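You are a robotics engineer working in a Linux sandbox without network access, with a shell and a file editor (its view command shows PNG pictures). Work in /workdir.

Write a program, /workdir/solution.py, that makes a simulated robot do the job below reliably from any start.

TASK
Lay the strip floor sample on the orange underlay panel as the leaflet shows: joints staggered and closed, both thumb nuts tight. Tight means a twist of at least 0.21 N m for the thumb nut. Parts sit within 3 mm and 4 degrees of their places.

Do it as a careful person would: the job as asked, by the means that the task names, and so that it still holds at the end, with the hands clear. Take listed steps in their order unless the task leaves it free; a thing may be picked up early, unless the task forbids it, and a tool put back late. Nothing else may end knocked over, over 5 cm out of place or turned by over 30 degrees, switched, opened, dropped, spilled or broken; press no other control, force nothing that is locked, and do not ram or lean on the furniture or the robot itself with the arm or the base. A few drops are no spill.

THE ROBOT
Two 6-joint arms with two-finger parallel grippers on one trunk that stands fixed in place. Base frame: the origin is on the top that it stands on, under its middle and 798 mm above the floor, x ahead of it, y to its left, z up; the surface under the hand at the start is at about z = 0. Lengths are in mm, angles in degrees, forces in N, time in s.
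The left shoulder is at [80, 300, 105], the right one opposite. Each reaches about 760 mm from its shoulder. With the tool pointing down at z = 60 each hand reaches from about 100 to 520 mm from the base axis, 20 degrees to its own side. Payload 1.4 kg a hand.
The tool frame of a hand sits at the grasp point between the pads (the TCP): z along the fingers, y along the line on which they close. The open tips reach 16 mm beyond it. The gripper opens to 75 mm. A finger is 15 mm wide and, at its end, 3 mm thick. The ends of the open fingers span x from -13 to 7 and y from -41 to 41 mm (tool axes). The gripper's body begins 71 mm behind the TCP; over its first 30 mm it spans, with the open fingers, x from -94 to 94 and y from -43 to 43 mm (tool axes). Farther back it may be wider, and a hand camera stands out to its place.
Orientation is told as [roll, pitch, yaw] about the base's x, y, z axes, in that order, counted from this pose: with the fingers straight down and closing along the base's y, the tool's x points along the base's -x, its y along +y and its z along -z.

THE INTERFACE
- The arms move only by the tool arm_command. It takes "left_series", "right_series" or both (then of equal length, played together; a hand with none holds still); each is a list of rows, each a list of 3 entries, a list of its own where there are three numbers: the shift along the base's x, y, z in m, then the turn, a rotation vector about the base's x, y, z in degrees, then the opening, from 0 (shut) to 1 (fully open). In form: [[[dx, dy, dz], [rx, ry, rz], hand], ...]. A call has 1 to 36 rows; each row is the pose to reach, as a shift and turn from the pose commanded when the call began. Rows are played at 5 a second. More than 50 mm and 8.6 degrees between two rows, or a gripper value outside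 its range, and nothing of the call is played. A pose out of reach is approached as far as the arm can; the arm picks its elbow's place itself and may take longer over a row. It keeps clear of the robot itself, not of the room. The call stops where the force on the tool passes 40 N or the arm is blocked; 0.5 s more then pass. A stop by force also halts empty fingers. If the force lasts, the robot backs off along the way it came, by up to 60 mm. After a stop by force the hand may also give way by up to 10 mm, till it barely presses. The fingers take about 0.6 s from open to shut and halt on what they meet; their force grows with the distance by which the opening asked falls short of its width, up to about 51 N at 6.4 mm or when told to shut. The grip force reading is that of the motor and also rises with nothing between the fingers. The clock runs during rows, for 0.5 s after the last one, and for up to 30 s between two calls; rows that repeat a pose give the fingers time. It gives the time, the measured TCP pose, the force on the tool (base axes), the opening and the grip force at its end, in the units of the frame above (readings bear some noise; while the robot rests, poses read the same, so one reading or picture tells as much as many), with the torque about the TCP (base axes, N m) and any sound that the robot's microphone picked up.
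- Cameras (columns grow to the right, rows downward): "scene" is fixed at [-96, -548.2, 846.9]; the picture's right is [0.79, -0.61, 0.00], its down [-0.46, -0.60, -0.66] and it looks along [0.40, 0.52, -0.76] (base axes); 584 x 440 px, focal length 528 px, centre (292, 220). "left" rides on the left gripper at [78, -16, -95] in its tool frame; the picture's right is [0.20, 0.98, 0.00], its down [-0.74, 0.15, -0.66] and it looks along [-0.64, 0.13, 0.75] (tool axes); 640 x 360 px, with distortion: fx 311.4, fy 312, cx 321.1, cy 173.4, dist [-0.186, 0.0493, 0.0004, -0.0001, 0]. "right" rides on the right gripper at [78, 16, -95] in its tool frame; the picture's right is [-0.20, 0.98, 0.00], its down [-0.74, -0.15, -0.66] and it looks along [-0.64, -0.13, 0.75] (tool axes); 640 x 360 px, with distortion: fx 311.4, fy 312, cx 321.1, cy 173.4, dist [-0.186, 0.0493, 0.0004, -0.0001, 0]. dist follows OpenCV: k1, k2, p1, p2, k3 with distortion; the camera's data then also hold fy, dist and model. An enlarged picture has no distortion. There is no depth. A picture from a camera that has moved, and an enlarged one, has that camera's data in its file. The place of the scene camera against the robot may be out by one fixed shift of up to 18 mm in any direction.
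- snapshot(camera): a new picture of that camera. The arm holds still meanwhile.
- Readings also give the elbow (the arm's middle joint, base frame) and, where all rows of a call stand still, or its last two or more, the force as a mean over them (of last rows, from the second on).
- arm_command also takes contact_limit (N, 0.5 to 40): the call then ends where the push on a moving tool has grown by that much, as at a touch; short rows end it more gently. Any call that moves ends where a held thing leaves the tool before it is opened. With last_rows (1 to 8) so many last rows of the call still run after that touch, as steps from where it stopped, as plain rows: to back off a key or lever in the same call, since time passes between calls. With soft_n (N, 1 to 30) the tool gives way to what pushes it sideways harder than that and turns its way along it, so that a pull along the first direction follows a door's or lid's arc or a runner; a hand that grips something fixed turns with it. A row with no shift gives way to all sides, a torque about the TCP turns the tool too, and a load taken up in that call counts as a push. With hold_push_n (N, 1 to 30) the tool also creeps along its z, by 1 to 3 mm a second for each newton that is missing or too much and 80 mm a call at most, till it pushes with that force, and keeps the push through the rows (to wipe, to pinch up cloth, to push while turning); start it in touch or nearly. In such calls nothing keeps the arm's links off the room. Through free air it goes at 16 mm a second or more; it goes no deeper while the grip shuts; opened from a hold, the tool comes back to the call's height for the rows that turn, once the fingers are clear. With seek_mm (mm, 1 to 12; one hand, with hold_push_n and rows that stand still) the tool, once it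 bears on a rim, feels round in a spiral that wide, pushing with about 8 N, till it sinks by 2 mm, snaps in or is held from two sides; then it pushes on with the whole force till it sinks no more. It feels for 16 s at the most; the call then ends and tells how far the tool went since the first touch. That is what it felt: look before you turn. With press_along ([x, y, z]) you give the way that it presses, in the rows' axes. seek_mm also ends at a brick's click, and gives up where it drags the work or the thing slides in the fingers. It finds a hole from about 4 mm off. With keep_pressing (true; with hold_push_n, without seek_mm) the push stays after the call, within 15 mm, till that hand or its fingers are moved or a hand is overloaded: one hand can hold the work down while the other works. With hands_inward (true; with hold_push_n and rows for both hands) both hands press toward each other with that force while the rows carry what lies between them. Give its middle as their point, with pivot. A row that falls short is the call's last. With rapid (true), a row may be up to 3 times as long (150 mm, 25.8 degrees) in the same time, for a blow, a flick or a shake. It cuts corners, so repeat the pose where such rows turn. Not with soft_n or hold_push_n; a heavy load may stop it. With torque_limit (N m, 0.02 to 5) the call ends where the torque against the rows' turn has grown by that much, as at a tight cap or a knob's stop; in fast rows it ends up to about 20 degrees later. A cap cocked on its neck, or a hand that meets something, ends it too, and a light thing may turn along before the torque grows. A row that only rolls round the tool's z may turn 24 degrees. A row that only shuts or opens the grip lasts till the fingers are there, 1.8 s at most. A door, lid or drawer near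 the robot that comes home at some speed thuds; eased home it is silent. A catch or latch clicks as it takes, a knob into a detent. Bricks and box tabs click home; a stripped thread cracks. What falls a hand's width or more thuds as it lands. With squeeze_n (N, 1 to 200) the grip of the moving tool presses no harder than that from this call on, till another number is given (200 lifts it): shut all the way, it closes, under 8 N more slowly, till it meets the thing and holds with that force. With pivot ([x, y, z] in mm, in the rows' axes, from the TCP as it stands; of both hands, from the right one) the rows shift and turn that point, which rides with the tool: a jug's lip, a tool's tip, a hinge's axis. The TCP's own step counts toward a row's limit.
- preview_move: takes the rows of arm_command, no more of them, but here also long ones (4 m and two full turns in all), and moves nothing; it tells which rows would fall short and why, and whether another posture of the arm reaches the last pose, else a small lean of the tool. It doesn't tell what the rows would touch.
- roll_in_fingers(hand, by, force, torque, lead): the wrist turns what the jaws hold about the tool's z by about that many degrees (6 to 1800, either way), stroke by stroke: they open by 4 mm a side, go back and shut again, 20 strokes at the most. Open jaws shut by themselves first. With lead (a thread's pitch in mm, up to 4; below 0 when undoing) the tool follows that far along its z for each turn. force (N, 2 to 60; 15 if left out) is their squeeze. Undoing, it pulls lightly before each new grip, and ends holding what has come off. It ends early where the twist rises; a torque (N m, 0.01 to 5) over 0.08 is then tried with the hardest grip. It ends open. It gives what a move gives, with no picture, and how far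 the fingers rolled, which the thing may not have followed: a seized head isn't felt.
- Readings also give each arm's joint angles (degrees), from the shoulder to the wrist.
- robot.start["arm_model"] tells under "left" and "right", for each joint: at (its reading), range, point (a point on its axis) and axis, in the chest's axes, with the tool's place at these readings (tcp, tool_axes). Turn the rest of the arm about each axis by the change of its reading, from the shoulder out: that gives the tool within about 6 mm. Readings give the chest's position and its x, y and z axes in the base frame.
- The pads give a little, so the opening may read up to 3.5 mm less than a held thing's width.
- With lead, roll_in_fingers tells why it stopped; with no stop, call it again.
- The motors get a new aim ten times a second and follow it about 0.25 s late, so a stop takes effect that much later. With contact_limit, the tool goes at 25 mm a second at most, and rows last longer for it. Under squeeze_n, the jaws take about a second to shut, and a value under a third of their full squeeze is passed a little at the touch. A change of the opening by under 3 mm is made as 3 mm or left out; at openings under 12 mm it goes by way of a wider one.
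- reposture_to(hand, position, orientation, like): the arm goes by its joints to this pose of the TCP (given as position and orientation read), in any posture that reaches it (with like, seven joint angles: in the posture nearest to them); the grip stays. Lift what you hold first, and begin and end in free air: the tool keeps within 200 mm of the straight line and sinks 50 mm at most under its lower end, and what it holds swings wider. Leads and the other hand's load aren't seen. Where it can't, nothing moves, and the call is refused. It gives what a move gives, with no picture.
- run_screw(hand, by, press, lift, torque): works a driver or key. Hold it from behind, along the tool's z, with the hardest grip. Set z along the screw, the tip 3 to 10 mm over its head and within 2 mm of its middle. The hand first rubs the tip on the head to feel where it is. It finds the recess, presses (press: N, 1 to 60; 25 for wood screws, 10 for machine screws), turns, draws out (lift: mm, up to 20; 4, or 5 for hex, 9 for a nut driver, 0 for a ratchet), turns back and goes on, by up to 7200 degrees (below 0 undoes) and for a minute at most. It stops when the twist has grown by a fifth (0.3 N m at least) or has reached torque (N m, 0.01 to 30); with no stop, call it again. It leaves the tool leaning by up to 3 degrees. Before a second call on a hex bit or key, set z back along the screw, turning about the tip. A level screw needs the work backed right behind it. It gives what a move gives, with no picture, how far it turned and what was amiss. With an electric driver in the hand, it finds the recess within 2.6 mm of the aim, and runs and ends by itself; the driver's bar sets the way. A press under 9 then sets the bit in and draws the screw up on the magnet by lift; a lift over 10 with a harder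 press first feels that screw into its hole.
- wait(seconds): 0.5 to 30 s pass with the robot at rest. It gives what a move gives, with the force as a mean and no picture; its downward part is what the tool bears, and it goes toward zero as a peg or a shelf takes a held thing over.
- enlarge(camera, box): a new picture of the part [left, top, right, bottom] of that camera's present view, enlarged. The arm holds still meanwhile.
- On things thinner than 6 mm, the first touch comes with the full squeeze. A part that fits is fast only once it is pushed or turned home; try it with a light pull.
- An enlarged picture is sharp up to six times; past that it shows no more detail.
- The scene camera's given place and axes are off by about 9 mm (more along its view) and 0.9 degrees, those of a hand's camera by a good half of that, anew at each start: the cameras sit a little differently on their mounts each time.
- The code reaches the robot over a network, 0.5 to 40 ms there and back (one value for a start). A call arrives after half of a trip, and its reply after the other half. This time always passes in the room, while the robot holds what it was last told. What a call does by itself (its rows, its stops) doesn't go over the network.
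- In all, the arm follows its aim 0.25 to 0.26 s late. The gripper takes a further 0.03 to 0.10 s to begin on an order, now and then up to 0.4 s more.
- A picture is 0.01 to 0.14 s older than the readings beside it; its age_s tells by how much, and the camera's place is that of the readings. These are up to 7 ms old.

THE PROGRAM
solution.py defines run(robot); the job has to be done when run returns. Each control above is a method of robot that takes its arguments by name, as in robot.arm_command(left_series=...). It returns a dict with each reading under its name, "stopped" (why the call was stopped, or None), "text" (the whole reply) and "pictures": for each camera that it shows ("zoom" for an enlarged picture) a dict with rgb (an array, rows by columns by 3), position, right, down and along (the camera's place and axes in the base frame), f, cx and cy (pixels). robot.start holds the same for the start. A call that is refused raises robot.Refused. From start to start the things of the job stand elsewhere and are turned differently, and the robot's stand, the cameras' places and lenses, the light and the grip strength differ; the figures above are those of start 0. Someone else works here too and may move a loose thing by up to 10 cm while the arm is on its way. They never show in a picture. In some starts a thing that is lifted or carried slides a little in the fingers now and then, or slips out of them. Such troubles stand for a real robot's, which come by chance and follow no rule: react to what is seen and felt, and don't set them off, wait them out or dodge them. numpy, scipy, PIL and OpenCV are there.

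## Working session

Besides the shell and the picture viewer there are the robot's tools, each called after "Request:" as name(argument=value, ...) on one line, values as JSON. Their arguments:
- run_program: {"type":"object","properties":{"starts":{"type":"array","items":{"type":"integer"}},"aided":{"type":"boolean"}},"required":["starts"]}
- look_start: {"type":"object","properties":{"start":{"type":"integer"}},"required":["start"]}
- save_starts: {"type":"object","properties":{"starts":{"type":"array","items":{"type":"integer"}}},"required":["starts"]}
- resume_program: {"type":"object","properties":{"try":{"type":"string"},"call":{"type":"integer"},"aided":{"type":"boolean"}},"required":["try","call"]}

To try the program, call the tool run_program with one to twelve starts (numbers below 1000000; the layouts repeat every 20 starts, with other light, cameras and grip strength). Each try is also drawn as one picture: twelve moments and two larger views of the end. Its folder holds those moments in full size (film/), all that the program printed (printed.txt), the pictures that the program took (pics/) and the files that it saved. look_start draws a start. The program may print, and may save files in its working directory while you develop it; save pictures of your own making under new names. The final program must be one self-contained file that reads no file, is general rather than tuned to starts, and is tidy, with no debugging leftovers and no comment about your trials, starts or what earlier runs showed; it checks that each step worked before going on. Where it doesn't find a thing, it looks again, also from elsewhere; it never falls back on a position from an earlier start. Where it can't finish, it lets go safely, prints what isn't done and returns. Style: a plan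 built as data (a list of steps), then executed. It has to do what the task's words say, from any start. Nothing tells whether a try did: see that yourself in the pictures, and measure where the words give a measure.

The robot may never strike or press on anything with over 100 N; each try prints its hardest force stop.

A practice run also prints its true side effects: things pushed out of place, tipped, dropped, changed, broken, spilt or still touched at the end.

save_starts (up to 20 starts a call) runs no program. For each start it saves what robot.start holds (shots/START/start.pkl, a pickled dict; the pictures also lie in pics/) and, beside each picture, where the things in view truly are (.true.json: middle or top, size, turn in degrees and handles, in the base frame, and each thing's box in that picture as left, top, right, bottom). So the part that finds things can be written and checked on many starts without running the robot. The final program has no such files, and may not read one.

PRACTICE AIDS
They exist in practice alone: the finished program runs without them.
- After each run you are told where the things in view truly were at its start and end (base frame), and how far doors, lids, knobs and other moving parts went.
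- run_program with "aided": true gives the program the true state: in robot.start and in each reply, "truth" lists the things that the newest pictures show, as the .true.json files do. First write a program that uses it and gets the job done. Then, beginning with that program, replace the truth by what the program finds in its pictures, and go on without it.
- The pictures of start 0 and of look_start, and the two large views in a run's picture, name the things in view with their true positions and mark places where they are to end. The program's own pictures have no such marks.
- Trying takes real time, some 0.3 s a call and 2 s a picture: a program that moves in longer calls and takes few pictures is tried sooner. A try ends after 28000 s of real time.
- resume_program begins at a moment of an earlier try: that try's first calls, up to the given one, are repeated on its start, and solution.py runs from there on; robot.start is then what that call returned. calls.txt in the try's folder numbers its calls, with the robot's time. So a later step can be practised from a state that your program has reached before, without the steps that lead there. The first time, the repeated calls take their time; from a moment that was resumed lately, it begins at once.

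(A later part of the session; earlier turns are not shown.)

```bash
cd /workdir; cat src/s5*.py | tail -n +231; cat src/s6*.py
```

```text
        return best[self.headroom(arm, best) > 25]

    def prospect(self, arm, q, points):
        """Which points the camera would show from each posture, and how far away they would be."""
        view, local = self.blank_view(arm), apply(inv(arm.camera(q)), points)
        return view.shows(view.lens(local), 12), norm(local)

    def tour(self, arm, postures):
        """Gives a picture from each of the postures that can be got to, the nearest first."""
        pending = list(postures)
        while pending:
            q = pending.pop(int(np.argmin([np.abs(q - arm.q).max() for q in pending])))
            if self.route(arm, arm.q, q) is not None:
                self.travel(arm, q, rest=2)
                yield self.look(arm)

    def scan(self, arm, spots, count, earlier=()):
        """Takes that many pictures, chosen so that each spot is seen steeply and more than once."""
        self.park(self.other(arm))
        pool = self.postures(arm, 16000)
        shown, distance = self.prospect(arm, pool, spots)
        height = arm.camera(pool)[:, Z, 3:]
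        worth = shown * np.minimum(1, 330 / distance) * (height / distance) ** 2
        total, chosen = np.zeros(len(spots)), []
        for view in earlier:
            distance = norm(spots - view.eye)
            total += view.shows(view.pixels(spots)) * np.minimum(1, 330 / distance) * (view.eye[Z] / distance) ** 2
        for _ in range(count):
            best = int(np.argmax(np.sqrt(total + worth + 0.05).sum(1)))
            total, worth[best] = total + worth[best], 0
            chosen.append(pool[best])
        return list(self.tour(arm, chosen))


def spot_panel(view):
    """The panel as one picture shows it, found by its orange underlay, or None."""
    overhead = Overhead((120, -480), (680, 480), 5)
    colours, shown = overhead.picture(view, BOARD_TOP + UNDERLAY)
    red, green, blue = np.moveaxis(colours, -1, 0)
    orange = np.where(shown, red - green, 0)
    if shown.sum() < 1500:
        return None
    level = 0.72 * np.percentile(orange[shown], 96)
    merit = np.where(shown, np.clip((orange - level) / 15, -1, 1), 0)
    (mean, x, y, yaw), = overhead.peaks(lambda yaw: overhead.filled(merit, (240, 236), yaw), range(0, 90, 4))
    if mean < 0.3:
        return None
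    tries = []
    for quarter in range(4):
        panel = Thing(PANEL, flat(x, y, BOARD_TOP, yaw + 90 * quarter) @ shift(y=11))
        for spread in ((10, 10, 12, 3, 3, 2.5), (3, 3, 5, 1.5, 1.5, 0.7)):
            fit(panel, [view], spread)
        tries.append(panel)
    tries.sort(key=lambda panel: -panel.score)
    dev.say('spot', round(mean, 2), x, y, yaw, [(round(p.score, 2), p.seen) for p in tries])  #dev
    return tries[0] if tries[0].score > max(0.55, tries[1].score + 0.06) else None


Sighting = collections.namedtuple("Sighting", "view pose weight score")


class Calibration:
    """Finds the errors of both arms' readings, and the panel's pose, from pictures of the panel."""

    COUNT = len(ERROR_SPREAD)
    SPREAD = np.r_[ERROR_SPREAD, ERROR_SPREAD, 200, 200, 100]
    USUAL = np.r_[USUAL_ERRORS, USUAL_ERRORS, 0, 0, 0]
    UNMODELLED = np.diag(np.array([0.6, 0.6, 0.5, 0.15, 0.15, 0.1]) ** 2)

    def __init__(self, cell):
        self.cell, self.sightings = cell, []
        self.state, self.covariance = self.USUAL, np.diag(self.SPREAD ** 2)
        self.first_pose = None

    def panel_pose(self, state):
        return self.first_pose @ flat(state[..., -3], state[..., -2], 0, state[..., -1])

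    def expected(self, arm, q, state):
        """The panel's pose in the camera's frame."""
        first = self.COUNT * self.cell.arms.index(arm)
        return inv(arm.camera(q, state[..., first:first + self.COUNT])) @ self.panel_pose(state)

    def slopes(self, arm, q):
        """How the panel, as seen from each posture, would move in its own frame with the unknowns."""
        nudged = self.expected(arm, q[..., None, :], self.state + np.eye(len(self.state)) * 0.01)
        return np.swapaxes(untwist(inv(self.expected(arm, q, self.state))[..., None, :, :] @ nudged), -1, -2) * 100

    def add(self, view, panel):
        if self.first_pose is None:
            self.first_pose = levelled(panel.pose, BOARD_TOP)
        noise = 2 * np.linalg.inv(panel.information + np.eye(6) * 1e-3) + self.UNMODELLED
        new = Sighting(view, inv(view.pose) @ panel.pose, np.linalg.cholesky(np.linalg.inv(noise)).T, panel.score)
        self.sightings = [sighting for sighting in self.sightings if sighting.view is not view] + [new]
        self.solve()

    def misses(self, state):
        rows = []
        for arm in self.cell.arms:
            own = [(entry.view.q, entry.pose, entry.weight) for entry in self.sightings if entry.view.arm is arm]
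            if own:
                q, seen, weight = (np.array(column) for column in zip(*own))
                miss = untwist(inv(self.expected(arm, q, state[..., None, :])) @ seen)
                rows.append((weight @ miss[..., None])[..., 0])
        return np.concatenate(rows, -2)

    def solve(self):
        """Least squares in which a picture counts the less, the worse it agrees with the rest."""
        for number in range(5):
            miss = self.misses(self.state + np.r_[[0 * self.state], np.eye(len(self.state)) * 0.01])
            trust = 1 / np.sqrt(1 + (miss[0] ** 2).sum(-1, keepdims=True) / 25) if number > 1 else 1
            miss = (miss * trust).reshape(len(miss), -1)
            slope = (miss[1:] - miss[0]).T * 100
            self.covariance = np.linalg.inv(slope.T @ slope + np.diag(self.SPREAD ** -2.0))
            self.state = self.state - self.covariance @ (slope.T @ miss[0] + (self.state - self.USUAL) / self.SPREAD ** 2)
        for number, arm in enumerate(self.cell.arms):
            arm.errors = self.state[number * self.COUNT:(number + 1) * self.COUNT]
        self.cell.panel = Thing(PANEL, self.panel_pose(self.state))

    def knows(self, arm):
        return sum(sighting.view.arm is arm for sighting in self.sightings)

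    def learn(self, view):
        """Looks for the panel where it should be in the view, and learns from where it is."""
        view.pose = view.arm.camera(view.q)
        slope = self.slopes(view.arm, view.q)
        spread = 1.5 * slope @ self.covariance @ slope.T + 4 * self.UNMODELLED
        panel = fit(Thing(PANEL, self.cell.panel.pose), [view], spread, effort=1.5)
        if panel.seen > 110 and panel.score > 0.4:
            fit(panel, [view], (3, 3, 4, 0.9, 0.9, 0.6))
        dev.say('learn', view.arm.name, round(panel.score, 2), panel.seen, untwist(inv(self.cell.panel.pose) @ panel.pose))  #dev
        if panel.seen > 110 and panel.score > 0.62:
            self.add(view, panel)

    def weed(self):
        """Forgets the pictures that disagree with the rest."""
        self.sightings.sort(key=lambda sighting: self.cell.arms.index(sighting.view.arm))
        misses = (self.misses(self.state) ** 2).sum(-1)
        if misses.max() > 40 and len(misses) > 1:
            del self.sightings[int(misses.argmax())]
            self.solve()
            self.weed()

    def start(self, views):
        """Finds the panel in some of one arm's views, beginning with the view that most others bear out."""
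        for view in views:
            view.pose = view.arm.camera(view.q)
        found = [(spot_panel(view), view, view.pose) for view in views]
        found = sorted((entry for entry in found if entry[0]), key=lambda entry: -entry[0].score)
        if self.sightings:
            found = [entry for entry in found if abs(untwist(inv(self.cell.panel.pose) @ entry[0].pose)[5]) < 25]
        before, outcomes = (self.sightings, self.state, self.first_pose), []
        for panel, first, pose in found[:3]:
            self.sightings, self.state, self.first_pose = before
            first.pose = pose
            self.add(first, panel)
            for view in sorted(views, key=lambda view: norm(view.q - first.q))[1:]:
                self.learn(view)
            self.weed()
            merit = sum(sighting.score - 0.6 for sighting in self.sightings)
            outcomes.append((merit, self.sightings, self.state, self.first_pose))
        if outcomes:
            _, self.sightings, self.state, self.first_pose = max(outcomes, key=lambda outcome: outcome[0])
            self.solve()
        return bool(outcomes)

    def refine(self, arm, count):
        """Takes pictures of the panel from the postures that tell most, and returns them."""
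        cell, views = self.cell, []
        pool = cell.postures(arm, 16000)
        rim = grid((-125, 0, 125), (-125, 0, 120), [UNDERLAY])
        shown, distance = cell.prospect(arm, pool, apply(cell.panel.pose, rim))
        pool = pool[(shown.sum(1) >= 6) & (distance[:, 4] < 430)][:250]
        slopes, covariance, chosen = self.slopes(arm, pool), self.covariance, []
        for _ in range(min(count, len(pool))):
            totals = slopes @ covariance @ np.swapaxes(slopes, 1, 2) + 2 * self.UNMODELLED
            best = int(np.argmax(np.linalg.slogdet(totals)[1]))
            gain = covariance @ slopes[best].T
            covariance = covariance - gain @ np.linalg.solve(totals[best], gain.T)
            chosen.append(pool[best])
        for view in cell.tour(arm, chosen):
            self.learn(view)
            self.weed()
            views.append(view)
        return views


def calibrate(cell):
    """Finds the panel and calibrates both arms on it; returns the pictures taken on the way."""
    cell.panel = None
    for arm in cell.arms:
        arm.errors, arm.calibrated = USUAL_ERRORS, False
        arm.follow(joined([arm.q, np.r_[arm.q[0], cell.HIGH_POSTURE, arm.q[4:]]]))
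        arm.anchor(cell.parking(arm))
    calibration, views = Calibration(cell), []
    for arm in cell.arms:
        spots = grid(spaced(130, 680, 50), spaced(-150, 620, 50) * arm.side, [15])
        own = cell.scan(arm, spots, 6)
        views += own
        for _ in range(3):
            if calibration.start(own):
                break
            own = cell.scan(arm, grid(spaced(200, 560, 40), spaced(-300, 300, 40), [15]), 3)
            views += own
        else:
            raise Trouble("the %s camera doesn't find the panel" % arm.name)
        for count in (6, 3, 3):
            if count == 6 or calibration.knows(arm) < 7:
                views += calibration.refine(arm, count)
        if calibration.knows(arm) < 5:
            raise Trouble("the %s arm could not be calibrated" % arm.name)
        arm.calibrated = True
        cell.park(arm)
    for view in views:
        view.cover(view.arm.blinds(), 2)
        calibration.learn(view)
    calibration.weed()
    for view in views:
        view.pose = view.arm.camera(view.q)
    dev.say('misses', (calibration.misses(calibration.state) ** 2).sum(-1), calibration.state)  #dev
    return views
# ---------------------------------------------------------------- finding things

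STOCK = {SKIRTING: 1, LONG: 4, THRESHOLD: 1, SHORT: 4, NUT: 2}
# The rectangle that each part shows from above, and the ways in which it may lie on a footprint.
OUTLINES = {SKIRTING: (240, 34), THRESHOLD: (240, 47), LONG: (145, 46), SHORT: (95, 46), NUT: (22, 22)}
WAYS = {SKIRTING: [((240, 22), np.eye(4)), ((240, 50), shift(0, -25, 11) @ spin(X, -90)),
                   ((240, 38), shift(0, 22, 11) @ spin(X, 90))],
        THRESHOLD: [((240, 44), shift(y=2))], LONG: [((145, 45), shift(y=-2))], SHORT: [((95, 45), shift(y=-2))]}


def find_board(cell, views):
    """The blue board under the panel."""
    middle = cell.panel.centre
    overhead = Overhead(middle - (420, 620, 0), middle + (420, 620, 0), 8)
    blueness = overhead.blend(views, BOARD_TOP, lambda red, green, blue: (blue - red) / (red + green + blue))
    wood, blue = np.nanpercentile(blueness, (35, 93))
    merit = np.nan_to_num(np.clip(((blueness - wood) / (blue - wood) - 0.75) * 5, -0.4, 1))
    merit[overhead.under(cell.panel, 0)] = 1
    (_, x, y, yaw), = overhead.peaks(lambda yaw: overhead.filled(merit, (760, 380), yaw), range(-180, 0, 2))
    board = Thing(BOARD, flat(x, y, 0, yaw))
    fit(board, best_views(board, views, 12), (10, 10, 0.5, 0.05, 0.05, 1.5), [cell.panel])
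    dev.say('board', round(board.score, 2), board.pose[:3, 3], yaw_of(board.pose))  #dev
    board.pose = levelled(board.pose, 0)
    return board if board.score > 0.45 else None


def find_leaflet(cell, views):
    """The leaflet that leans behind the board."""
    tries = []
    for along, yaw in itertools.product((-70, -25, 25, 70), (-5, 5)):
        leaflet = Thing(LEAFLET, cell.board.pose @ flat(along, 253, 0, yaw) @ spin(X, LEAFLET_SLOPE))
        seeing = best_views(leaflet, views, 7)
        for across, turn in ((18, 3.5), (4, 1)):
            fit(leaflet, seeing, level_spread(leaflet.pose, across, 1, 0.5, turn), [cell.panel], 0.6)
        tries.append(leaflet)
    leaflet = max(tries, key=lambda leaflet: leaflet.score)
    dev.say('leaflet', np.array([t.score for t in tries]), leaflet.pose[:3, 3], yaw_of(leaflet.pose))  #dev
    return leaflet if leaflet.score > 0.55 else None


def resting_poses(ground, size, x, y, yaw):
    """The poses in which a flat bottom of that size may rest on the ground about there."""
    spots = grid(spaced(2 - size[0] / 2, size[0] / 2 - 2, 4), spaced(2 - size[1] / 2, size[1] / 2 - 2, 4), [0])
    heights = np.round(ground.heights(apply(flat(x, y, 0, yaw), spots)))
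    if np.ptp(heights) < 2:
        return [flat(x, y, heights.max(), yaw)]
    poses = []
    for u, v in ((0, 0), (5, 0), (-5, 0), (0, 5), (0, -5)):
        plane = linprog((u, v, 1), -np.c_[spots[:, :2], np.ones(len(spots))], -heights, bounds=(None, None)).x
        pose = flat(x, y, plane[2], yaw) @ twist(np.r_[0, 0, 0, np.arctan([plane[1], -plane[0]]) / RAD, 0])
        if tilt_of(pose) < 30 and all(norm(untwist(inv(pose) @ other)[3:]) > 3.5 for other in poses):
            poses.append(pose)
    return poses or [flat(x, y, heights.max(), yaw)]


def nut_poses(ground, x, y):
    """The poses in which a nut may rest about there: upright, on a stud, or leaning on a step."""
    ring = apply(spin(Z, np.arange(0, 360, 15)), (17, 0, 0))
    heights = ground.heights(ring + (x, y, 0))
    on_stud = spaced(heights.max(), ground.heights(np.array([x, y]), 4), 3)
    poses = [flat(x, y, z, 0) for z in np.unique(np.round([heights.min(), *on_stud]))]
    if np.ptp(heights) > 2:
        uphill = (ring * (heights - heights.mean())[:, None]).sum(0)
        for lean, rise in ((13, 9), (28, 11), (46, 12)):
            pose = flat(x, y, heights.min() + rise, np.arctan2(uphill[Y], uphill[X]) / RAD)
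            poses.append(pose @ spin(Y, -lean) @ shift(z=-NUT_HEIGHT / 2))
    return poses


def quality(thing):
    """A score that is low unless much of a nut shows, or both ends of a long part match as well."""
    if thing.shape is NUT:
        return thing.score * min(thing.seen / 60, 1)
    return min(thing.score, (thing.score + min(thing.ends)) / 2 + 0.05)


def ranked_fits(shape, poses, views, others):
    """The matches that the shape makes when it starts from each of these poses, the best first."""
    tries = [Thing(shape, pose) for pose in poses]
    views = best_views(tries[0], views, 6)
    for thing in tries:
        tilt = 5 if shape is NUT else 0.4 + 2 * (np.abs(thing.pose[Z, :3]).max() < 0.9995)
        spread = level_spread(thing.pose, {NUT: 3, SKIRTING: 3.5}.get(shape, 2.2), 1, tilt, 2)
        spread[X, X] += (shape.radius / 30) ** 2
        fit(thing, views, spread, others, 0.25)
    return sorted(tries, key=quality, reverse=True)


def other_poses(ground, thing):
    """All the poses in which the part might lie where it is thought to be."""
    return lying_poses(ground, thing.shape, *thing.centre[:2], yaw_of(thing.pose))


def inner_points(thing):
    return apply(thing.pose, grid(*(spaced(low + 5, high - 5, 9) for low, high in zip(thing.shape.low, thing.shape.high))))


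def overlap(thing, other):
    """Whether two things claim the same space."""
    for a, b in ((thing, other), (other, thing)):
        local = apply(inv(b.pose), inner_points(a))
        if ((local > b.shape.low) & (local < b.shape.high)).all(1).any():
            return True
    return False


def lying_poses(ground, shape, x, y, yaw):
    """The poses in which a part may lie about there, with its length along that yaw."""
    if shape is NUT:
        return nut_poses(ground, x, y)
    return [pose @ spin(Z, turn) @ way for size, way in WAYS[shape]
            for pose in resting_poses(ground, size, x, y, yaw) for turn in (0, 180)]


class Search:
    """Looks for parts in the views, between two corners of the table."""

    def __init__(self, cell, views, low, high, on_panel):
        self.cell, self.views, self.overhead = cell, views, Overhead(low, high, 2)
        self.ground = cell.bare_ground()
        self.floors = np.array([6] + on_panel * [BOARD_TOP + UNDERLAY, BOARD_TOP + UNDERLAY + STRIP_HEIGHT])
        points = self.overhead.points(0)
        self.floor = np.abs(self.ground.heights(points)[..., None] - self.floors).argmin(-1)
        self.edges = self.overhead.edges(views, np.r_[20, 23, 27, 31, self.floors[1:] + 18])
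        self.allowed = on_panel | ~self.overhead.under(cell.panel, 10)
        if cell.leaflet:
            local = apply(inv(levelled(cell.leaflet.pose, 0)), points)
            self.allowed &= (local[..., Y] < -5) | (np.abs(local[..., X]) > 205 + local[..., Y] / 3)
        self.found = []

    def map(self, rise, feature):
        values = np.choose(self.floor, [self.overhead.blend(self.views, z + rise, feature) for z in self.floors])
        return np.where(self.allowed, values, np.nan)

    def rating(self, shape):
        """What rates the places of a part: the skirting's lack of colour, a nut's yellow, else an outline."""
        overhead, size = self.overhead, OUTLINES[shape]
        if shape is SKIRTING:
            white = self.map(24, lambda red, green, blue:
                             green * np.clip(1.4 - np.abs((blue - red) / (red + green + blue) + 0.045) / 0.06, 0, 1))
            return lambda yaw: overhead.stands_out(white, size, yaw, 10)
        if shape is NUT:
            yellow = self.map(11, lambda red, green, blue: np.clip(green - 0.3 * red - 0.7 * blue, 10, 45))
            return lambda yaw: overhead.stands_out(yellow, size, yaw, 4)
        return lambda yaw: overhead.outlined(self.edges, size, yaw)

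    def candidates(self, shape, count):
        """The shape fitted at the best rated places that no part found so far explains."""
        yaws, others = [0] if shape is NUT else range(0, 180, 3), self.cell.things() + self.found
        peaks = self.overhead.peaks(self.rating(shape), yaws, 3 + 2 * count, self.allowed, (30, 22))
        for merit, x, y, yaw in peaks:
            if merit > peaks[0][0] * {NUT: 0.15, SKIRTING: 0.8}.get(shape, 0.55):
                spots = apply(flat(x, y, 0, yaw), grid([0], (-9, 0, 9) if shape in (SKIRTING, THRESHOLD) else [0], [0]))
                poses = [pose for spot in spots for pose in lying_poses(self.ground, shape, *spot[:2], yaw)]
                thing = ranked_fits(shape, poses, self.views, others)[0]
                if thing.score > 0.42 and quality(thing) < 0.7:
                    again = ranked_fits(shape, other_poses(self.ground, thing), self.views, others)[0]
                    thing = max(thing, again, key=quality)
                thing.merit = merit  #dev
                dev.G.setdefault('cand', []).append(thing)  #dev
                yield thing

    def take(self, thing):
        self.found.append(thing)
        local = apply(inv(thing.pose), self.overhead.points(thing.centre[Z])) - thing.shape.centre
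        beyond = (np.abs(local) - (thing.shape.high - thing.shape.centre)).max(-1)
        self.allowed &= beyond > 0
        self.edges[beyond < 4] = 0

    def credit(self, thing):
        """The quality of a match; less where a close look has found nothing, and none inside the ground."""
        points = inner_points(thing)
        if (points[:, Z] + 5 < self.ground.heights(points)).mean() > 0.3:
            return 0
        return quality(thing) - 0.12 * any(overlap(thing, other) for other in self.cell.disproved[-3:])

    def find(self, wanted, doubtful):
        """The parts that show well enough, at most so many of each shape as are wanted."""
        for shape in (shape for shape in STOCK if wanted.get(shape)):
            things = list(self.candidates(shape, wanted[shape])) + [thing for thing in doubtful if thing.shape is shape]
            for thing in sorted(things, key=self.credit, reverse=True):
                if (self.credit(thing) > 0.54 and sum(other.shape is shape for other in self.found) < wanted[shape]
                        and not any(overlap(thing, other) for other in self.cell.parts + self.found)):
                    self.take(thing)
        return self.found


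def sight_panel(cell, views, pose, spread, others=()):
    """The panel fitted from a pose, with what is laid on it standing in the way."""
    laid = [Thing(thing.shape, pose @ inv(cell.panel.pose) @ thing.pose) for thing in cell.laid]
    return fit(Thing(PANEL, pose), views, spread, laid + cell.parts + list(others))


def refind_panel(cell, views):
    """Looks for the panel where it was, then round about; tells whether it was found."""
    views, spread = best_views(cell.panel, views, 6), (3, 3, 0.5, 0.1, 0.1, 1)
    panel = sight_panel(cell, views, cell.panel.pose, spread)
    if panel.score < 0.62:
        middle, yaw = cell.panel.centre, yaw_of(cell.panel.pose)
        overhead = Overhead(middle - 330, middle + 330, 3)
        edges = overhead.edges(views, BOARD_TOP + np.array([0, UNDERLAY, RAIL_TOP, WALL_TOP]))
        near = np.hypot(overhead.xs - middle[X], overhead.ys - middle[Y]) < 150
        peaks = overhead.peaks(lambda turn: overhead.outlined(edges, (262, 255), turn),
                               yaw + np.arange(-45, 45, 1.5), 8, near, (12, 12))
        tries = [sight_panel(cell, views, flat(x, y, BOARD_TOP, turn + quarter), (5, 5, 0.5, 0.1, 0.1, 1.5))
                 for _, x, y, turn in peaks for quarter in (0, -90, 90)]
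        panel = sight_panel(cell, views, max(tries + [panel], key=lambda panel: panel.score).pose, spread)
    dev.note('refind', cell, panel, views, untwist(inv(cell.panel.pose) @ panel.pose))  #dev
    if panel.score > 0.55:
        cell.move_panel(panel.pose)
    return panel.score > 0.55


def missing_parts(cell):
    known = collections.Counter(thing.shape for thing in cell.parts + cell.laid + [arm.load for arm in cell.arms] if thing)
    return {shape: count - known[shape] for shape, count in STOCK.items() if count > known[shape]}


def take_stock(cell, views=()):
    """Finds where the panel and all loose parts are now, looking again while something is missing."""
    cell.sure, views, fresh = False, list(views), not views
    for arm in cell.arms:
        arm.drift = np.eye(4)
    middle = cell.board.centre
    low, high = np.array([0, middle[Y] - 600, 0]), middle + (370, 600, 0)
    for attempt in range(4):
        for arm in cell.arms:
            nearest = 60 if attempt else 140
            spots = grid(spaced(nearest, middle[X] + 270, 40), spaced(-60, 500, 40) * arm.side + middle[Y], [15])
            views += cell.scan(arm, spots, 5 if fresh and not attempt else 2, views)
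        if not refind_panel(cell, views):
            continue
        known = [ranked_fits(part.shape, [part.pose], views, cell.all_but(part))[0] for part in cell.parts]
        cell.parts = [part for part in known if quality(part) > 0.66]
        if missing_parts(cell):
            search = Search(cell, views, low, high, fresh or attempt > 0)
            cell.parts += search.find(missing_parts(cell), [part for part in known if part not in cell.parts])
        dev.say('stock', [(p.shape.name[:3], *p.centre.round().tolist(), round(yaw_of(p.pose)), round(quality(p), 2)) for p in cell.parts])  #dev
        if not missing_parts(cell):
            break
    else:
        if not refind_panel(cell, views):
            raise Trouble("the panel is not to be found")
    cell.sure = True


def survey(cell):
    """Calibrates the arms and finds everything on the table."""
    for last in (False, False, True):
        try:
            views = calibrate(cell)
            break
        except cell.mishaps as trouble:
            if last:
                raise
            print("Calibrating anew: %s" % trouble)
    for _ in range(3):
        cell.board = find_board(cell, views)
        if cell.board:
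            cell.leaflet = find_leaflet(cell, views)
            return take_stock(cell, views)
        for arm in cell.arms:
            views += cell.scan(arm, grid(spaced(130, 680, 50), spaced(-150, 620, 50) * arm.side, [15]), 3, views)
    raise Trouble("the work board is not to be found")
```

```bash
cd /workdir; cat src/s7*.py
```

```text
# ---------------------------------------------------------------- choosing grips

# A move takes a part with the tool at a pose in the part's frame, to its goal or to a new grip.
Move = collections.namedtuple("Move", "cost part arm grip width staged")


class Grips:
    """The ways to take a shape from above as it lies in a frame: tool poses in its own frame, with their costs.

    A rough grip meets the faces at a slant, and only serves to bring a part nearer. A grip costs
    more if the hand's camera sees no end or hole of the part from close by.
    """

    def __init__(self, shape, width, offsets, depths, slant, pitches=range(-36, 37, 6), lying=np.eye(4)):
        turns, leans = [0] if shape is NUT else (0, 180), np.unique(np.linspace(-slant, slant, 5))
        turn, offset, depth, pitch, lean = grid(turns, offsets, depths, pitches, leans).T
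        poses = spin(X, lean) @ spin(Z, turn) @ spin(Y, pitch) @ FINGERS_DOWN @ shift(-1, 0, -10)
        lowest = apply(poses, both_fingers(FINGER_ENDS, width + 10))[..., Z].min(-1)
        poses = inv(lying) @ shift(offset, apply(lying, shape.centre)[Y], depth - lowest) @ poses
        cost = (2 * offset / shape.high[X]) ** 2 + (pitch / 25) ** 2 + np.abs(depth - depths[0]) / 5 + np.abs(lean) / 3
        if shape is not NUT:
            mark = STUD_X + 4 if shape is THRESHOLD else shape.high[X]
            marks = apply(inv(poses), grid((-mark, mark), [0], [min(shape.high[Z], 25)])) - (78, 0, -95)
            bearings = np.arctan2(-marks[..., X], marks[..., Z]) / RAD
            cost += (2 + shape.high[X] / 100) * ~((bearings > 16) & (bearings < 52)).any(-1)
        body = apply(poses, GRIPPER_BODY)
        clear = ~((body > shape.low - 6) & (body < shape.high + 6)).all(-1).any(-1)
        self.width, self.poses, self.cost, self.rough = width, poses[clear], cost[clear], lean[clear] != 0


def righting_grips(lying, depths):
    """Grips near an end of a skirting on its back or face, to stand it up with that end jutting over an edge."""
    grips = Grips(SKIRTING, 50, (-90, -75, 75, 90), depths, 0, lying=lying)
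    inward = -np.sign(grips.poses[:, X, 3])
    grips.cost += 5 * (grips.poses[:, X, X] * inward < 0) + 15 * np.maximum(0.4 - grips.poses[:, X, Z] * inward, 0)
    return grips


RIGHTING_GRIPS = {-1: righting_grips(WAYS[SKIRTING][1][1], [2.2]), 1: righting_grips(WAYS[SKIRTING][2][1], (4, 11.5))}
GRIPS = {LONG: Grips(LONG, 50, range(-50, 51, 10), (2.5, 5.5), 10),
         SHORT: Grips(SHORT, 50, range(-30, 31, 10), (2.5, 5.5), 10),
         THRESHOLD: Grips(THRESHOLD, 49, (-65, -50, -25, 0, 25, 50, 65), (5, 7.5), 6),
         SKIRTING: Grips(SKIRTING, 22, range(-75, 76, 25), (14, 7, 24), 14),
         NUT: Grips(NUT, 29.5, [0], (3.5, 6), 14, range(-66, 67, 6))}
OPEN_TO_TAKE, OPEN_TO_LEAVE, STRAIGHT_RISE, HELD_SLACK = 13.0, 4.0, 20.0, 3.0


def grips_for(part):
    rising = part.pose[Z, Y]
    return RIGHTING_GRIPS[np.sign(rising)] if part.shape is SKIRTING and abs(rising) > 0.7 else GRIPS[part.shape]


def held_grip(arm):
    """The grip that the arm has on its load, as a list of one; raised a little, since fingers may graze the floor."""
    return shift(z=HELD_SLACK) @ inv(arm.load.pose)[None]


def reach_cost(arm, tools, rise=STRAIGHT_RISE):
    """What it costs to be at each tool pose and a little above it: near a joint's limit, or stretched out."""
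    q = arm.joints(tools)
    leeway = np.minimum(arm.leeway(q), arm.leeway(arm.joints(shift(z=rise) @ tools)))
    stretch = np.maximum(60 - q[..., 2], 0) / 10
    body = apply(tools, grid((-94, -30, 30, 94), (-43, 43), [-85]))
    off_feet = np.hypot(body[..., X] - 60, np.abs(body[..., Y]) - 300).min(-1) > 68
    return np.where((leeway > 1) & off_feet, 10 / np.maximum(leeway, 1) + stretch ** 2, np.inf)


def room_cost(arm, ground, tools, openings):
    """What it costs in clearance to have the hand at each tool pose, with each of the openings."""
    ends = apply(tools, np.concatenate([both_fingers(FINGER_ENDS, opening) for opening in openings]))
    roots, body = apply(tools, both_fingers(FINGER_ROOTS, max(openings))), apply(tools, GRIPPER_BODY)
    bulk = np.minimum(ground.room(roots, 5) + 3, ground.room(body, 10))
    cost = 0.8 * (ground.room(ends, 3) < 1) + 0.5 * (ground.room(ends, 5) < 1) + 12 / np.maximum(bulk, 1)
    free = (ground.room(ends, 1) > 1.2) & (bulk > 6)
    free[free] = ground.room(arm.limbs(arm.joints(tools[free])), 18) > 6
    return np.where(free, cost, np.inf)


def turned_copies(shape, pose):
    """The poses that are all the same for the part."""
    return pose @ spin(Z, np.arange(0, 360, 15.0)) if shape is NUT else pose[None]


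def hold_costs(arm, ground, tools, openings, rise=STRAIGHT_RISE):
    cost = reach_cost(arm, tools, rise)
    near = np.isfinite(cost)
    if near.any():
        cost[near] += room_cost(arm, ground, tools[near], openings)
    return cost


def leaning_copies(shape, pose):
    """A level pose and others, rolled a little about the part's length, that spare a hand some reach; with costs."""
    steps = np.array([0, -1, 1, -2, 2] if shape in (LONG, SHORT) else [0, -1, 1])
    rolled = spin(X, steps * (6 if shape in (LONG, SHORT) else 3))
    return pose @ shift(z=-apply(rolled, shape.corners)[..., Z].min(-1)) @ rolled, 3.5 * np.abs(steps)


def best_strokes(costs):
    """From the costs of the turned copies of grips on a nut: the cost and the angle of a clockwise stroke from each."""
    worst = np.maximum.accumulate([np.roll(costs, step, 0) for step in range(16)])[4:]
    angles = 15.0 * np.arange(4, 16)
    totals = worst + 600 / angles[:, None, None]
    return totals.min(0), angles[totals.argmin(0)]


def staging_poses(ground, shape, jutting):
    """Level places where a part can be put down for a new grip; if it may jut out, only its middle is borne."""
    gap, turn = (15, 10) if jutting else (30, 30 if shape is NUT else 20)
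    levels = np.array([0, BOARD_TOP, BOARD_TOP + UNDERLAY, BOARD_TOP + UNDERLAY + STRIP_HEIGHT])
    x, y, yaw = grid(spaced(170, 500, gap), spaced(-480, 480, gap), range(0, 360, turn)).T
    floor = ground.heights(np.c_[x, y])
    poses = flat(x, y, floor, yaw)[np.abs(floor[:, None] - levels[3 * jutting:]).min(-1) < 1.5]
    reach = shape.high + (4, 4, 0)
    spots = grid(spaced(-reach[X], reach[X], 15), spaced(-reach[Y], reach[Y], 15), [0])
    bearing = np.abs(spots[:, X]) < (20 if jutting else np.inf)
    spots, floor = apply(poses, spots), poses[:, Z, 3]
    return poses[(ground.heights(spots, 10).max(-1) < floor + 1.5) & (ground.heights(spots[:, bearing]).min(-1) > floor - 1.5)]


class Planner:
    """Finds the cheapest way to bring a part to a goal: in one move, or by way of a new grip.

    With no goal the part is to be put beside the panel. After a setback some chance is mixed into
    the costs, so that the same way isn't chosen again.
    """

    def __init__(self, cell, shape, goal=None, ground=None):
        self.cell, self.shape, self.grips, self.ground = cell, shape, GRIPS[shape], ground or cell.ground()
        self.goals, self.laying = None, {arm: np.full(len(self.grips.cost), np.inf) for arm in cell.arms}
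        if goal is None:
            return
        self.goals, self.lean_costs = (turned_copies(shape, goal), None) if shape is NUT else leaning_copies(shape, goal)
        for arm, costs in self.laying.items():
            costs[~self.grips.rough] = self.laying_costs(arm, self.grips.poses[~self.grips.rough]).min(0)
            costs += self.chance() + self.chance(len(costs))

    def chance(self, count=None):
        return self.cell.random.uniform(0, min(self.cell.setbacks, 4), count)

    def strokes(self, arm, grips):
        """The cost and the angle of a stroke with each grip on a nut, from each goal."""
        openings = self.grips.width + np.array([0, OPEN_TO_TAKE])
        return best_strokes(hold_costs(arm, self.ground, self.goals[:, None] @ grips, openings, 10))

    def laying_costs(self, arm, grips):
        """The cost of each grip at each goal."""
        if self.shape is NUT:
            return self.strokes(arm, grips)[0]
        costs, openings = np.full((len(self.goals), len(grips)), np.inf), self.grips.width + np.array([0, OPEN_TO_LEAVE])
        for row, goal, extra in zip(costs, self.goals, self.lean_costs):
            open_ = costs.min(0) > extra + 1
            if open_.any():
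                row[open_] = extra + hold_costs(arm, self.ground, goal @ grips[open_], openings)
        return costs

    def held_goal(self, arm):
        """The best goal for the part that the arm holds, or None."""
        costs = self.laying_costs(arm, held_grip(arm))[:, 0]
        return self.goals[costs.argmin()] if arm.grip_width == self.grips.width and np.isfinite(costs.min()) else None

    def taking(self, arm, part, ground):
        """The cost of each grip on the part where it lies, and each grip in the frame of its pose."""
        grips = grips_for(part)
        poses = turned_copies(self.shape, np.eye(4))[:, None] @ grips.poses
        sunk = np.clip(-ground.room(part.corners, 0), 0, 2)
        costs = hold_costs(arm, ground, shift(z=sunk) @ part.pose @ poses, grips.width + np.array([0, OPEN_TO_TAKE]))
        return costs.min(0) + grips.cost, poses[costs.argmin(0), np.arange(costs.shape[1])]

    @staticmethod
    def shortlist(grips, costs):
        """The numbers of the cheapest grip and of a few others that differ from it."""
        costs, chosen = costs.copy(), []
        while len(chosen) < 5 and np.isfinite(costs).any():
            chosen.append(int(costs.argmin()))
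            steps = between(grips.poses[chosen[-1]], grips.poses)
            costs[(norm(steps[:, 3:]) < 14) & (norm(steps[:, :3]) < 100)] = np.inf
        return chosen

    def stages(self, ground, width):
        """The places for a new grip on a part that is held across that width, and what it costs to go on from each."""
        stages = staging_poses(ground, self.shape, width != self.grips.width)
        onward = np.full(len(stages), 5.0 if self.shape is NUT else 60.0)
        for arm, laying in self.laying.items() if self.shape is not NUT else ():
            for number in self.shortlist(self.grips, laying + self.grips.cost):
                tools = stages @ self.grips.poses[number]
                costs = reach_cost(arm, tools, 35) + laying[number] + self.grips.cost[number]
                better = np.flatnonzero(costs < onward)
                costs = costs[better] + room_cost(arm, ground, tools[better], [self.grips.width + OPEN_TO_TAKE + 4])
                onward[better] = np.minimum(onward[better], costs)
        if self.goals is None and width == self.grips.width:
            onward = np.where(norm(stages[:, :2, 3] - self.cell.panel.centre[:2]) > 200 + self.shape.radius, 3.0, np.inf)
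        off_middle = norm(stages[:, :2, 3] - self.cell.panel.centre[:2] * 0.85)
        return stages, onward + stages[:, Z, 3] / 30 + off_middle / 250 + self.chance(len(stages))

    def best_stage(self, arm, grip, width, ground, stages, onward, slack=HELD_SLACK):
        """The cost of the best place to leave a part that is held so, and the tool's pose there."""
        if self.shape is NUT:
            grip = spin(Z, -np.arctan2(-grip[X, Y], grip[Y, Y]) / RAD) @ grip
            pitch = np.arctan2(-grip[X, Z], -grip[Z, Z]) / RAD
            relief = np.clip(pitch, -30, 30) - pitch
            stages = stages @ shift(z=9 * abs(np.sin(relief * RAD))) @ spin(Y, relief)
            onward = onward + abs(relief) / 8
        tools = stages @ grip
        costs = reach_cost(arm, tools, 35) + onward
        costs[ground.room(apply(tools, both_fingers(FINGER_ENDS[::9], width)), 2) < -slack] = np.inf
        near = np.argsort(costs)[:150]
        if not len(near):
            return np.inf, None
        costs = costs[near] + room_cost(arm, ground, shift(z=slack) @ tools[near], width + np.array([0, OPEN_TO_TAKE]))
        return costs.min(), tools[near[costs.argmin()]]

    def best_move(self, parts):
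        moves, options = [Move(np.inf, parts[0], None, None, 0, True)], []
        for part in parts:
            ground, grips = self.cell.ground_without(part), grips_for(part)
            for arm in self.cell.arms:
                costs, poses = self.taking(arm, part, ground)
                costs += self.chance()
                if grips is self.grips:
                    best = np.argmin(costs + self.laying[arm])
                    moves.append(Move(costs[best] + self.laying[arm][best], part, arm, poses[best], grips.width, False))
                options += [Move(costs[number], part, arm, poses[number], grips.width, True)
                            for number in self.shortlist(grips, costs)]
        if min(move.cost for move in moves) > 12 and options:
            options.sort(key=lambda option: option.cost)
            stages = self.stages(self.cell.ground_without(options[0].part), options[0].width)
            for option in options[:10]:
                ground = self.cell.ground_without(option.part)
                onward = self.best_stage(option.arm, option.grip, option.width, ground, *stages)[0]
                moves.append(option._replace(cost=7 + option.cost + onward))
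        return min(moves, key=lambda move: move.cost)


def pushing_poses(shape, side, opening, along, depth):
    """Poses of the hand, in the part's frame, in which the fingers just touch that side (-1 or 1) of it."""
    pitches, turns = ([0], (90, 270)) if opening else (range(-30, 31, 10), range(0, 360, 15))
    lean, pitch, turn = grid(range(-40, 41, 10), pitches, turns).T
    poses = spin(X, lean) @ spin(Y, pitch) @ spin(Z, turn) @ FINGERS_DOWN
    points = apply(poses, both_fingers(finger_points(-8, 16, 1.5), opening))
    rise = depth - points[..., Z].min(-1)
    heights = points[..., Z] + rise[:, None]
    gaps = np.min([np.where((heights > box[:, Z].min()) & (heights < box[:, Z].max()),
                            side * points[..., Y] - (side * box[:, Y]).max(), np.inf) for box in shape.boxes], 0)
    touching = np.exp(gaps.min(-1, keepdims=True) - gaps)
    middle = (points[..., X] * touching).sum(-1) / touching.sum(-1)
    return shift(along - middle, -side * gaps.min(-1), rise) @ poses


def plan_push(cell, part, frame, side, stroke, depth, back_off):
    """The arm, the opening and the pose with which to push a part by a stroke, on that side of its frame.

    Two fingers far apart push it straightest.
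    """
    ground, best = cell.ground_without(part), (np.inf, None, None, None)
    for opening, along in [(60, 0), (60, -10), (60, 10), (72, 0), (40, 0), (40, -10), (40, 10), (24, -7), (24, 7),
                           (0, 0), (0, -12), (0, 12)]:
        touches = pushing_poses(part.shape, side, opening, along, depth)
        starts, ends = (frame @ shift(y=side * y) @ touches for y in (back_off, -stroke))
        for arm in cell.arms:
            cost = (reach_cost(arm, starts) + reach_cost(arm, ends) + np.abs(arm.joints(starts) - arm.q).max(1) / 90
                    + (1 + touches[:, Z, Z]) * 8 + cell.parked(arm) + abs(along) / 12 + 8 * (1 - opening / 72) ** 3)
            near = np.argsort(cost)[:60]
            cost = (cost[near] + 2 * room_cost(arm, ground, starts[near], [opening])
                    + room_cost(arm, ground, ends[near], [opening]))
            if cost.min() < best[0]:
                best = cost.min(), arm, opening, touches[near[cost.argmin()]]
    if best[1] is None:
        raise Trouble("no way to push the %s" % part.shape.name)
    return best[1:]
```

```bash
cd /workdir; cat src/s8*.py
```

```text
# ---------------------------------------------------------------- handling parts

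def outline_points(thing):
    low, high = thing.shape.low, thing.shape.high
    return apply(thing.pose, grid(spaced(low[X], high[X], 25), (low[Y], high[Y]), [high[Z]]))


def look_at(cell, arm, points, near, distance, unlike=()):
    """A picture of the points from about that distance, and from another side than some earlier views."""
    arm.opening, arm.drift = FULL_OPENING, np.eye(4)
    cell.park(cell.other(arm))
    for q in cell.viewpoints(arm, points, near, distance, unlike)[:8]:
        for view in cell.tour(arm, [q]):
            return view
    raise Trouble("the %s camera can't get a view" % arm.name)


AIM_SPREAD = np.array([1.5, 1.5, 0.8, 0.25, 0.25, 0.4])


def register(cell, view, others=()):
    """Corrects the view's pose so that it has the panel in its known place; returns the correction.

    More than the arm can be out means that the panel itself has moved.
    """
    panel = sight_panel(cell, [view], cell.panel.pose, AIM_SPREAD, others)
    if panel.score < 0.74:
        wider = sight_panel(cell, [view], cell.panel.pose, (6, 6, 1, 0.3, 0.3, 2), others)
        panel = wider if wider.score > panel.score + 0.04 else panel
    change = untwist(inv(cell.panel.pose) @ panel.pose)
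    moved = norm(change[:2]) + 2 * abs(change[5]) > 3.5
    dev.note('panel', cell, panel, [view], change)  #dev
    if panel.score < (0.7 if moved else 0.52):
        raise Trouble("the panel isn't where it was")
    if moved:
        cell.move_panel(panel.pose)
    correction = cell.panel.pose @ inv(panel.pose)
    view.pose = correction @ view.pose
    return correction


def fit_closely(thing, view, others):
    """The thing fitted to one view alone, within what the arm's aim may be out."""
    return fit(Thing(thing.shape, thing.pose), [view], level_spread(thing.pose, 2, 0.6, 0.5, 0.8), others)


def inspect(cell, part, arm, near):
    """Fits a loose part anew to close views from two sides, in all the ways in which it might lie."""
    others, views = cell.all_but(part), []
    for _ in range(2):
        views.append(look_at(cell, arm, outline_points(part), near, 140 + part.shape.radius * 0.8, views))
    tries = ranked_fits(part.shape, [part.pose] + other_poses(cell.bare_ground(), part), views, others)[:5]
    merits = [np.mean([quality(fit_closely(thing, view, others)) for view in views]) for thing in tries]
    found = max(zip(tries, merits), key=lambda pair: quality(pair[0]) + 2 * pair[1])[0]
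    dev.note('inspect', cell, found, views, untwist(inv(part.pose) @ found.pose), np.array(merits))  #dev
    if max(merits) < 0.5:
        cell.give_up(part, "the %s isn't where it was")
    part.pose = found.pose


def sight_from_above(cell, arm, part):
    """Fits a part from just over it; tells whether it lies the way round that it was thought to."""
    view, others = cell.look(arm), cell.all_but(part)
    seen = fit_closely(part, view, others)
    turned = [] if part.shape is NUT else [pose for pose in other_poses(cell.bare_ground(), seen)
                                           if norm(untwist(inv(seen.pose) @ pose)[3:]) > 60]
    rival = fit_closely(ranked_fits(part.shape, turned, [view], others)[0], view, others) if turned else seen
    dev.note('last', cell, seen, [view], untwist(inv(part.pose) @ seen.pose), round(rival.score, 2))  #dev
    if max(seen.score, rival.score) < 0.52:
        cell.give_up(part, "the %s isn't where it was")
    as_thought = rival.score < seen.score + 0.06
    part.pose = seen.pose if as_thought else rival.pose
    return as_thought


def held_up(miss):
    """Whether the tool misses its goal by more than the joints' friction explains."""
    return miss[Z] < -4.5 or norm(miss[:3]) > 6


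def take(cell, move):
    """Takes the part with the planned grip and lifts it, unless it turns out to lie the other way round."""
    part, arm = move.part, move.arm
    arm.opening = move.width + OPEN_TO_TAKE
    cell.travel(arm, arm.raised(arm.joints(shift(z=STRAIGHT_RISE) @ part.pose @ move.grip), 14), rest=2)
    if not sight_from_above(cell, arm, part):
        return False
    goal = part.pose @ move.grip
    arm.glide(shift(z=STRAIGHT_RISE - 1) @ goal)
    if held_up(arm.settle(goal, 1.2)):
        raise Trouble("the fingers don't get down round the %s" % part.shape.name)
    arm.jaws(0)
    dev.say('width', arm.width, arm.reply[arm.name + '_finger_force'])  #dev
    if not -4.5 < arm.width - move.width < 4:
        raise Trouble("the %s isn't in the fingers" % part.shape.name)
    arm.load, arm.grip_width = Thing(part.shape, inv(arm.pose) @ part.pose), move.width
    cell.parts.remove(part)
    arm.glide(shift(z=STRAIGHT_RISE) @ goal)
    return True


def measure_load(cell, arm, view):
    """Finds how the part sits in the fingers, and returns where it is."""
    shape, expected = arm.load.shape, arm.pose @ arm.load.pose
    others = cell.laid + [cell.panel]

    def merit(thing):
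        return thing.score if shape is NUT else min(thing.score, max(thing.ends) + 0.1)

    held = fit(Thing(shape, expected), [view], (1.5, 0.8, 1, 1, 1.2, 0.7), others, 1.5)
    if merit(held) < 0.65:
        wider = max((fit(Thing(shape, arm.pose @ spin(Y, turn) @ arm.load.pose), [view], (7, 1.2, 4, 2, 4, 1), others, 2)
                     for turn in (0, -9, 9, -20, 20)), key=merit)
        if wider.score > held.score + 0.08 or merit(wider) > max(merit(held) + 0.06, 0.76):
            held = wider
    dev.note('held', cell, held, [view], untwist(inv(expected) @ held.pose))  #dev
    if held.score < 0.45:
        raise Trouble("the %s can't be made out in the fingers" % shape.name)
    arm.load = Thing(shape, inv(arm.pose) @ held.pose)
    return held.pose


def sighting_posture(cell, arm, goal, mark):
    """A posture that holds the part near its goal, and in which the camera tells best where the mark is."""
    shifts, tool = grid(range(-50, 51, 25), range(-50, 51, 25), (14, 25, 40, 60)), goal @ inv(arm.load.pose)
    q = np.r_[arm.joints(shift(*shifts.T) @ tool), [arm.raised(arm.joints(tool), 40)]]
    usable = arm.leeway(q) > 2
    usable[usable] = cell.headroom(arm, q[usable], 9) > 12
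    ends = apply(inv(mark.pose) @ goal, grid(arm.load.shape.high[X] * np.array([-0.7, 0.7]), [0], [0]))
    levers = np.array([np.r_[axis, np.cross(end, axis) * RAD] for end in ends for axis in np.eye(3)[:2]])
    view, best = cell.blank_view(arm), (np.inf, q[-1])
    for posture, distance in zip(q[usable], np.r_[norm(shifts), 100][usable]):
        view.pose = arm.camera(posture)
        slope = Probe(mark, [view], cell.laid + cell.parts).slope
        doubt = np.linalg.inv(slope.T @ slope * 0.15 + np.diag(AIM_SPREAD ** -2))
        cost = np.sqrt(np.trace(levers @ doubt @ levers.T) / 2) + distance / 250 + 2 * (len(slope) < 24)
        best = min(best, (cost, posture), key=lambda option: option[0])
    dev.say('sighting', round(best[0], 2), between(tool, arm.tool(best[1]))[:3].round())  #dev
    return best[1]


def sight_load(cell, arm, goal):
    """Holds the part near its goal, and finds it in one picture with the panel or, for a nut, with the stud."""
    mark = Thing(STUD, goal) if arm.load.shape is NUT else cell.panel
    cell.travel(arm, sighting_posture(cell, arm, goal, mark), rest=2)
    view, held = cell.look(arm, True), Thing(arm.load.shape, arm.pose @ arm.load.pose)
    if mark is cell.panel:
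        arm.drift = register(cell, view, [held]) @ arm.drift
    else:
        fit(mark, [view], (2.2, 2.2, 0.4, 0.1, 0.1, 0.1), [held])
        dev.note('stud', cell, mark, [view], untwist(inv(goal) @ mark.pose))  #dev
        if mark.score < 0.45:
            raise Trouble("the stud isn't where it was")
        arm.drift = shift(*(goal - mark.pose)[:3, 3]) @ arm.drift
    view.pose = arm.camera(arm.q)
    measure_load(cell, arm, view)


def held_off(cell, arm, place):
    """How far the held part is from a place on the panel, after a look at how it sits in the fingers."""
    return untwist(inv(cell.panel.pose @ place) @ measure_load(cell, arm, cell.look(arm, True)))


def let_go(cell, arm, extra=OPEN_TO_LEAVE):
    """Opens the fingers and takes them off the part, which then counts as loose."""
    part, arm.load = Thing(arm.load.shape, arm.pose @ arm.load.pose), None
    cell.parts.append(part)
    arm.jaws(arm.grip_width + extra)
    if arm.grip_width != GRIPS[part.shape].width:
        arm.glide(arm.pose @ shift(z=-42), 50)
        return part
    rise = part.corners[:, Z].max() + 5 - apply(arm.pose, both_fingers(FINGER_ENDS, arm.width))[:, Z].min()
    arm.glide(shift(z=min(rise, STRAIGHT_RISE)) @ arm.pose)
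    if rise > STRAIGHT_RISE:
        arm.lift(rise - STRAIGHT_RISE)
    return part


def put_down(cell, arm, planner):
    """Leaves the held part in a free, level place from which it can go on best."""
    stages = planner.stages(cell.ground(), arm.grip_width)
    for slack in (HELD_SLACK, HELD_SLACK, 6, 10):
        cost, tool = planner.best_stage(arm, inv(arm.load.pose), arm.grip_width, cell.ground(), *stages, slack)
        if np.isfinite(cost):
            cell.travel(arm, arm.joints(shift(z=33) @ tool), rest=2)
            before = arm.load.pose
            measure_load(cell, arm, cell.look(arm, True))
            if norm(untwist(inv(before) @ arm.load.pose)) < 2 + slack:
                tool = tool @ before @ inv(arm.load.pose)
                arm.settle(shift(z=10) @ tool, 1.5)
                arm.glide(shift(z=0.5) @ tool, 30, 0.8)
                return let_go(cell, arm, OPEN_TO_TAKE)
    raise Trouble("no place to put the %s down" % arm.load.shape.name)


def push(cell, part, frame, side, stroke, depth, back_off):
    """Pushes a part along the y axis of a frame with the fingertips, and lifts them again."""
    arm, opening, touch = plan_push(cell, part, frame, side, stroke, depth, back_off)
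    arm.opening = opening
    start, end = (frame @ shift(y=side * y) @ touch for y in (back_off, -stroke))
    dev.say('push', arm.name, arm.opening, untwist(touch @ inv(FINGERS_DOWN)))  #dev
    cell.travel(arm, arm.joints(shift(z=STRAIGHT_RISE) @ start), rest=2)
    if held_up(arm.settle(start, 1.2)):
        raise Trouble("the fingers don't get down beside the %s" % part.shape.name)
    arm.glide(end, 25, 0.8)
    arm.glide(shift(z=6) @ frame @ shift(y=side * (6 - stroke)) @ touch)
    arm.lift(STRAIGHT_RISE)
    return arm


def press(cell, part, spot, depth):
    """Presses on a spot on top of a part with the shut fingers, and returns the arm."""
    turn, pitch = grid(range(0, 360, 15), range(-30, 31, 10)).T
    tools = part.pose @ shift(*spot) @ spin(Z, turn) @ spin(Y, pitch) @ FINGERS_DOWN @ shift(-1, 0, -16)
    costs = {arm: hold_costs(arm, cell.ground(), shift(z=7) @ tools, [0]) + np.abs(pitch) / 15 for arm in cell.arms}
    arm = min(costs, key=lambda arm: costs[arm].min())
    if not np.isfinite(costs[arm].min()):
        raise Trouble("no way to press the %s down" % part.shape.name)
    tool, arm.opening = tools[costs[arm].argmin()], 0
    cell.travel(arm, arm.joints(shift(z=STRAIGHT_RISE) @ tool), rest=2)
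    arm.settle(shift(z=5) @ tool, 1)
    arm.glide(shift(z=-depth) @ tool, 20, 0.8)
    arm.glide(shift(z=STRAIGHT_RISE) @ tool)
    return arm


def draw_nearer(cell, part):
    """Draws a part that lies too far out toward the nearer arm."""
    frame = levelled(part.pose, BOARD_TOP)
    foot = min((arm.foot[:3, 3] for arm in cell.arms), key=lambda foot: norm(foot - part.centre))
    side = -np.sign(apply(inv(frame), foot)[Y])
    if part.shape is NUT or tilt_of(part.pose) > 45 or norm(foot - part.centre) < 400:
        cell.give_up(part, "no grip reaches the %s")
    push(cell, part, frame, side, 45, 2.5, 12)
    cell.parts.remove(part)
    raise Trouble("the %s had to be drawn nearer" % part.shape.name)


def pick_up(cell, planner, parts):
    """Chooses one of the parts, looks closely at it and takes it; returns the move."""
    inspected = []
    for _ in range(len(parts) + 3):
        move = planner.best_move(inspected[-1:] or parts)
        if move.arm is None and inspected and len(parts) > 1:
            move = planner.best_move(parts)
        dev.say('move', planner.shape.name, move.arm and move.arm.name, round(move.cost, 1), move.staged, move.arm and untwist(move.grip @ inv(FINGERS_DOWN)))  #dev
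        if move.arm is None:
            draw_nearer(cell, move.part)
        if move.part not in inspected:
            inspect(cell, move.part, move.arm, move.arm.joints(move.part.pose @ move.grip))
            inspected.append(move.part)
        elif take(cell, move):
            return move
    raise Trouble("it isn't clear how the %s lies" % planner.shape.name)


def set_aside(cell, part):
    planner = Planner(cell, part.shape)
    put_down(cell, pick_up(cell, planner, [part]).arm, planner)


def fetch(cell, shape, goal):
    """Gets a part of that shape into a hand, held so that it can be laid at the goal; returns the arm and its goal."""
    for _ in range(6):
        for arm in (arm for arm in cell.arms if arm.load):
            planner = Planner(cell, arm.load.shape, goal if arm.load.shape is shape else None)
            reached = planner.held_goal(arm) if arm.load.shape is shape else None
            if reached is not None:
                return arm, reached
            put_down(cell, arm, planner)
        parts = [part for part in cell.parts if part.shape is shape]
        if not parts:
            raise Trouble("no %s is to be found" % shape.name)
        on_panel = [part for part in parts if cell.on_panel(part)][:1]
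        planner = Planner(cell, shape, goal, cell.ground_without(*on_panel) if on_panel else None)
        if not np.isfinite(list(planner.laying.values())).any():
            raise Trouble("no hand reaches the place of the %s" % shape.name)
        move = pick_up(cell, planner, on_panel or parts)
        if move.staged:
            put_down(cell, move.arm, planner)
    raise Trouble("the %s can't be brought to its place" % shape.name)


def make_room(cell, shape, place):
    """Sets aside what lies on the panel, and what could no longer be taken once the part is in its place."""
    for part in [part for part in cell.parts if part.shape is not shape]:
        planner, coming = Planner(cell, part.shape), Thing(shape, cell.panel.pose @ place)
        barred = False
        if shape is SKIRTING and norm(part.centre - coming.centre) < 250:
            now, then = (min(planner.taking(arm, part, cell.ground_without(part, more))[0].min() for arm in cell.arms)
                         for more in ([], [coming]))
            barred = then > now + 6
        if barred or cell.on_panel(part):
            set_aside(cell, part)


def carry(cell, shape, place):
    """Brings a part near its place and measures it there; returns the arm, and the place as the arm reaches it."""
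    for _ in range(3):
        arm, goal = fetch(cell, shape, cell.panel.pose @ place)
        sight_load(cell, arm, goal)
        goal = Planner(cell, shape, cell.panel.pose @ place).held_goal(arm)
        if goal is not None:
            return arm, inv(cell.panel.pose) @ goal
    raise Trouble("the %s keeps shifting in the fingers" % shape.name)


def holding_at(cell, arm, pose):
    """The tool's pose that holds the part at a pose on the panel."""
    return cell.panel.pose @ pose @ inv(arm.load.pose)


def sight_laid(cell, arm, part, spread, count=1):
    """Looks at a part on the panel from so many sides, and returns its pose there."""
    rim = grid((-128, 128), spaced(-127, 127, 50), [RAIL_TOP])
    points = apply(cell.panel.pose, np.r_[rim, rim[:, [Y, X, Z]]])
    others, views = cell.all_but(part), []
    for _ in range(count):
        views.append(look_at(cell, arm, np.r_[points, outline_points(part), outline_points(part)], arm.q, 250, views))
        register(cell, views[-1])
    seen = fit(Thing(part.shape, part.pose), views, spread, others, 1.5)
    if seen.score < 0.62:
        wider = fit(Thing(part.shape, part.pose), views, np.multiply(spread, (2, 2, 2, 2, 2, 5)), others, 3)
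        seen = wider if wider.score > seen.score + 0.06 else seen
    dev.note('laid', cell, seen, views, untwist(inv(part.pose) @ seen.pose))  #dev
    if seen.score < 0.5:
        raise Trouble("the %s doesn't lie as it should" % part.shape.name)
    return inv(cell.panel.pose) @ seen.pose


def accept(cell, part):
    cell.parts.remove(part)
    cell.laid.append(part)
```

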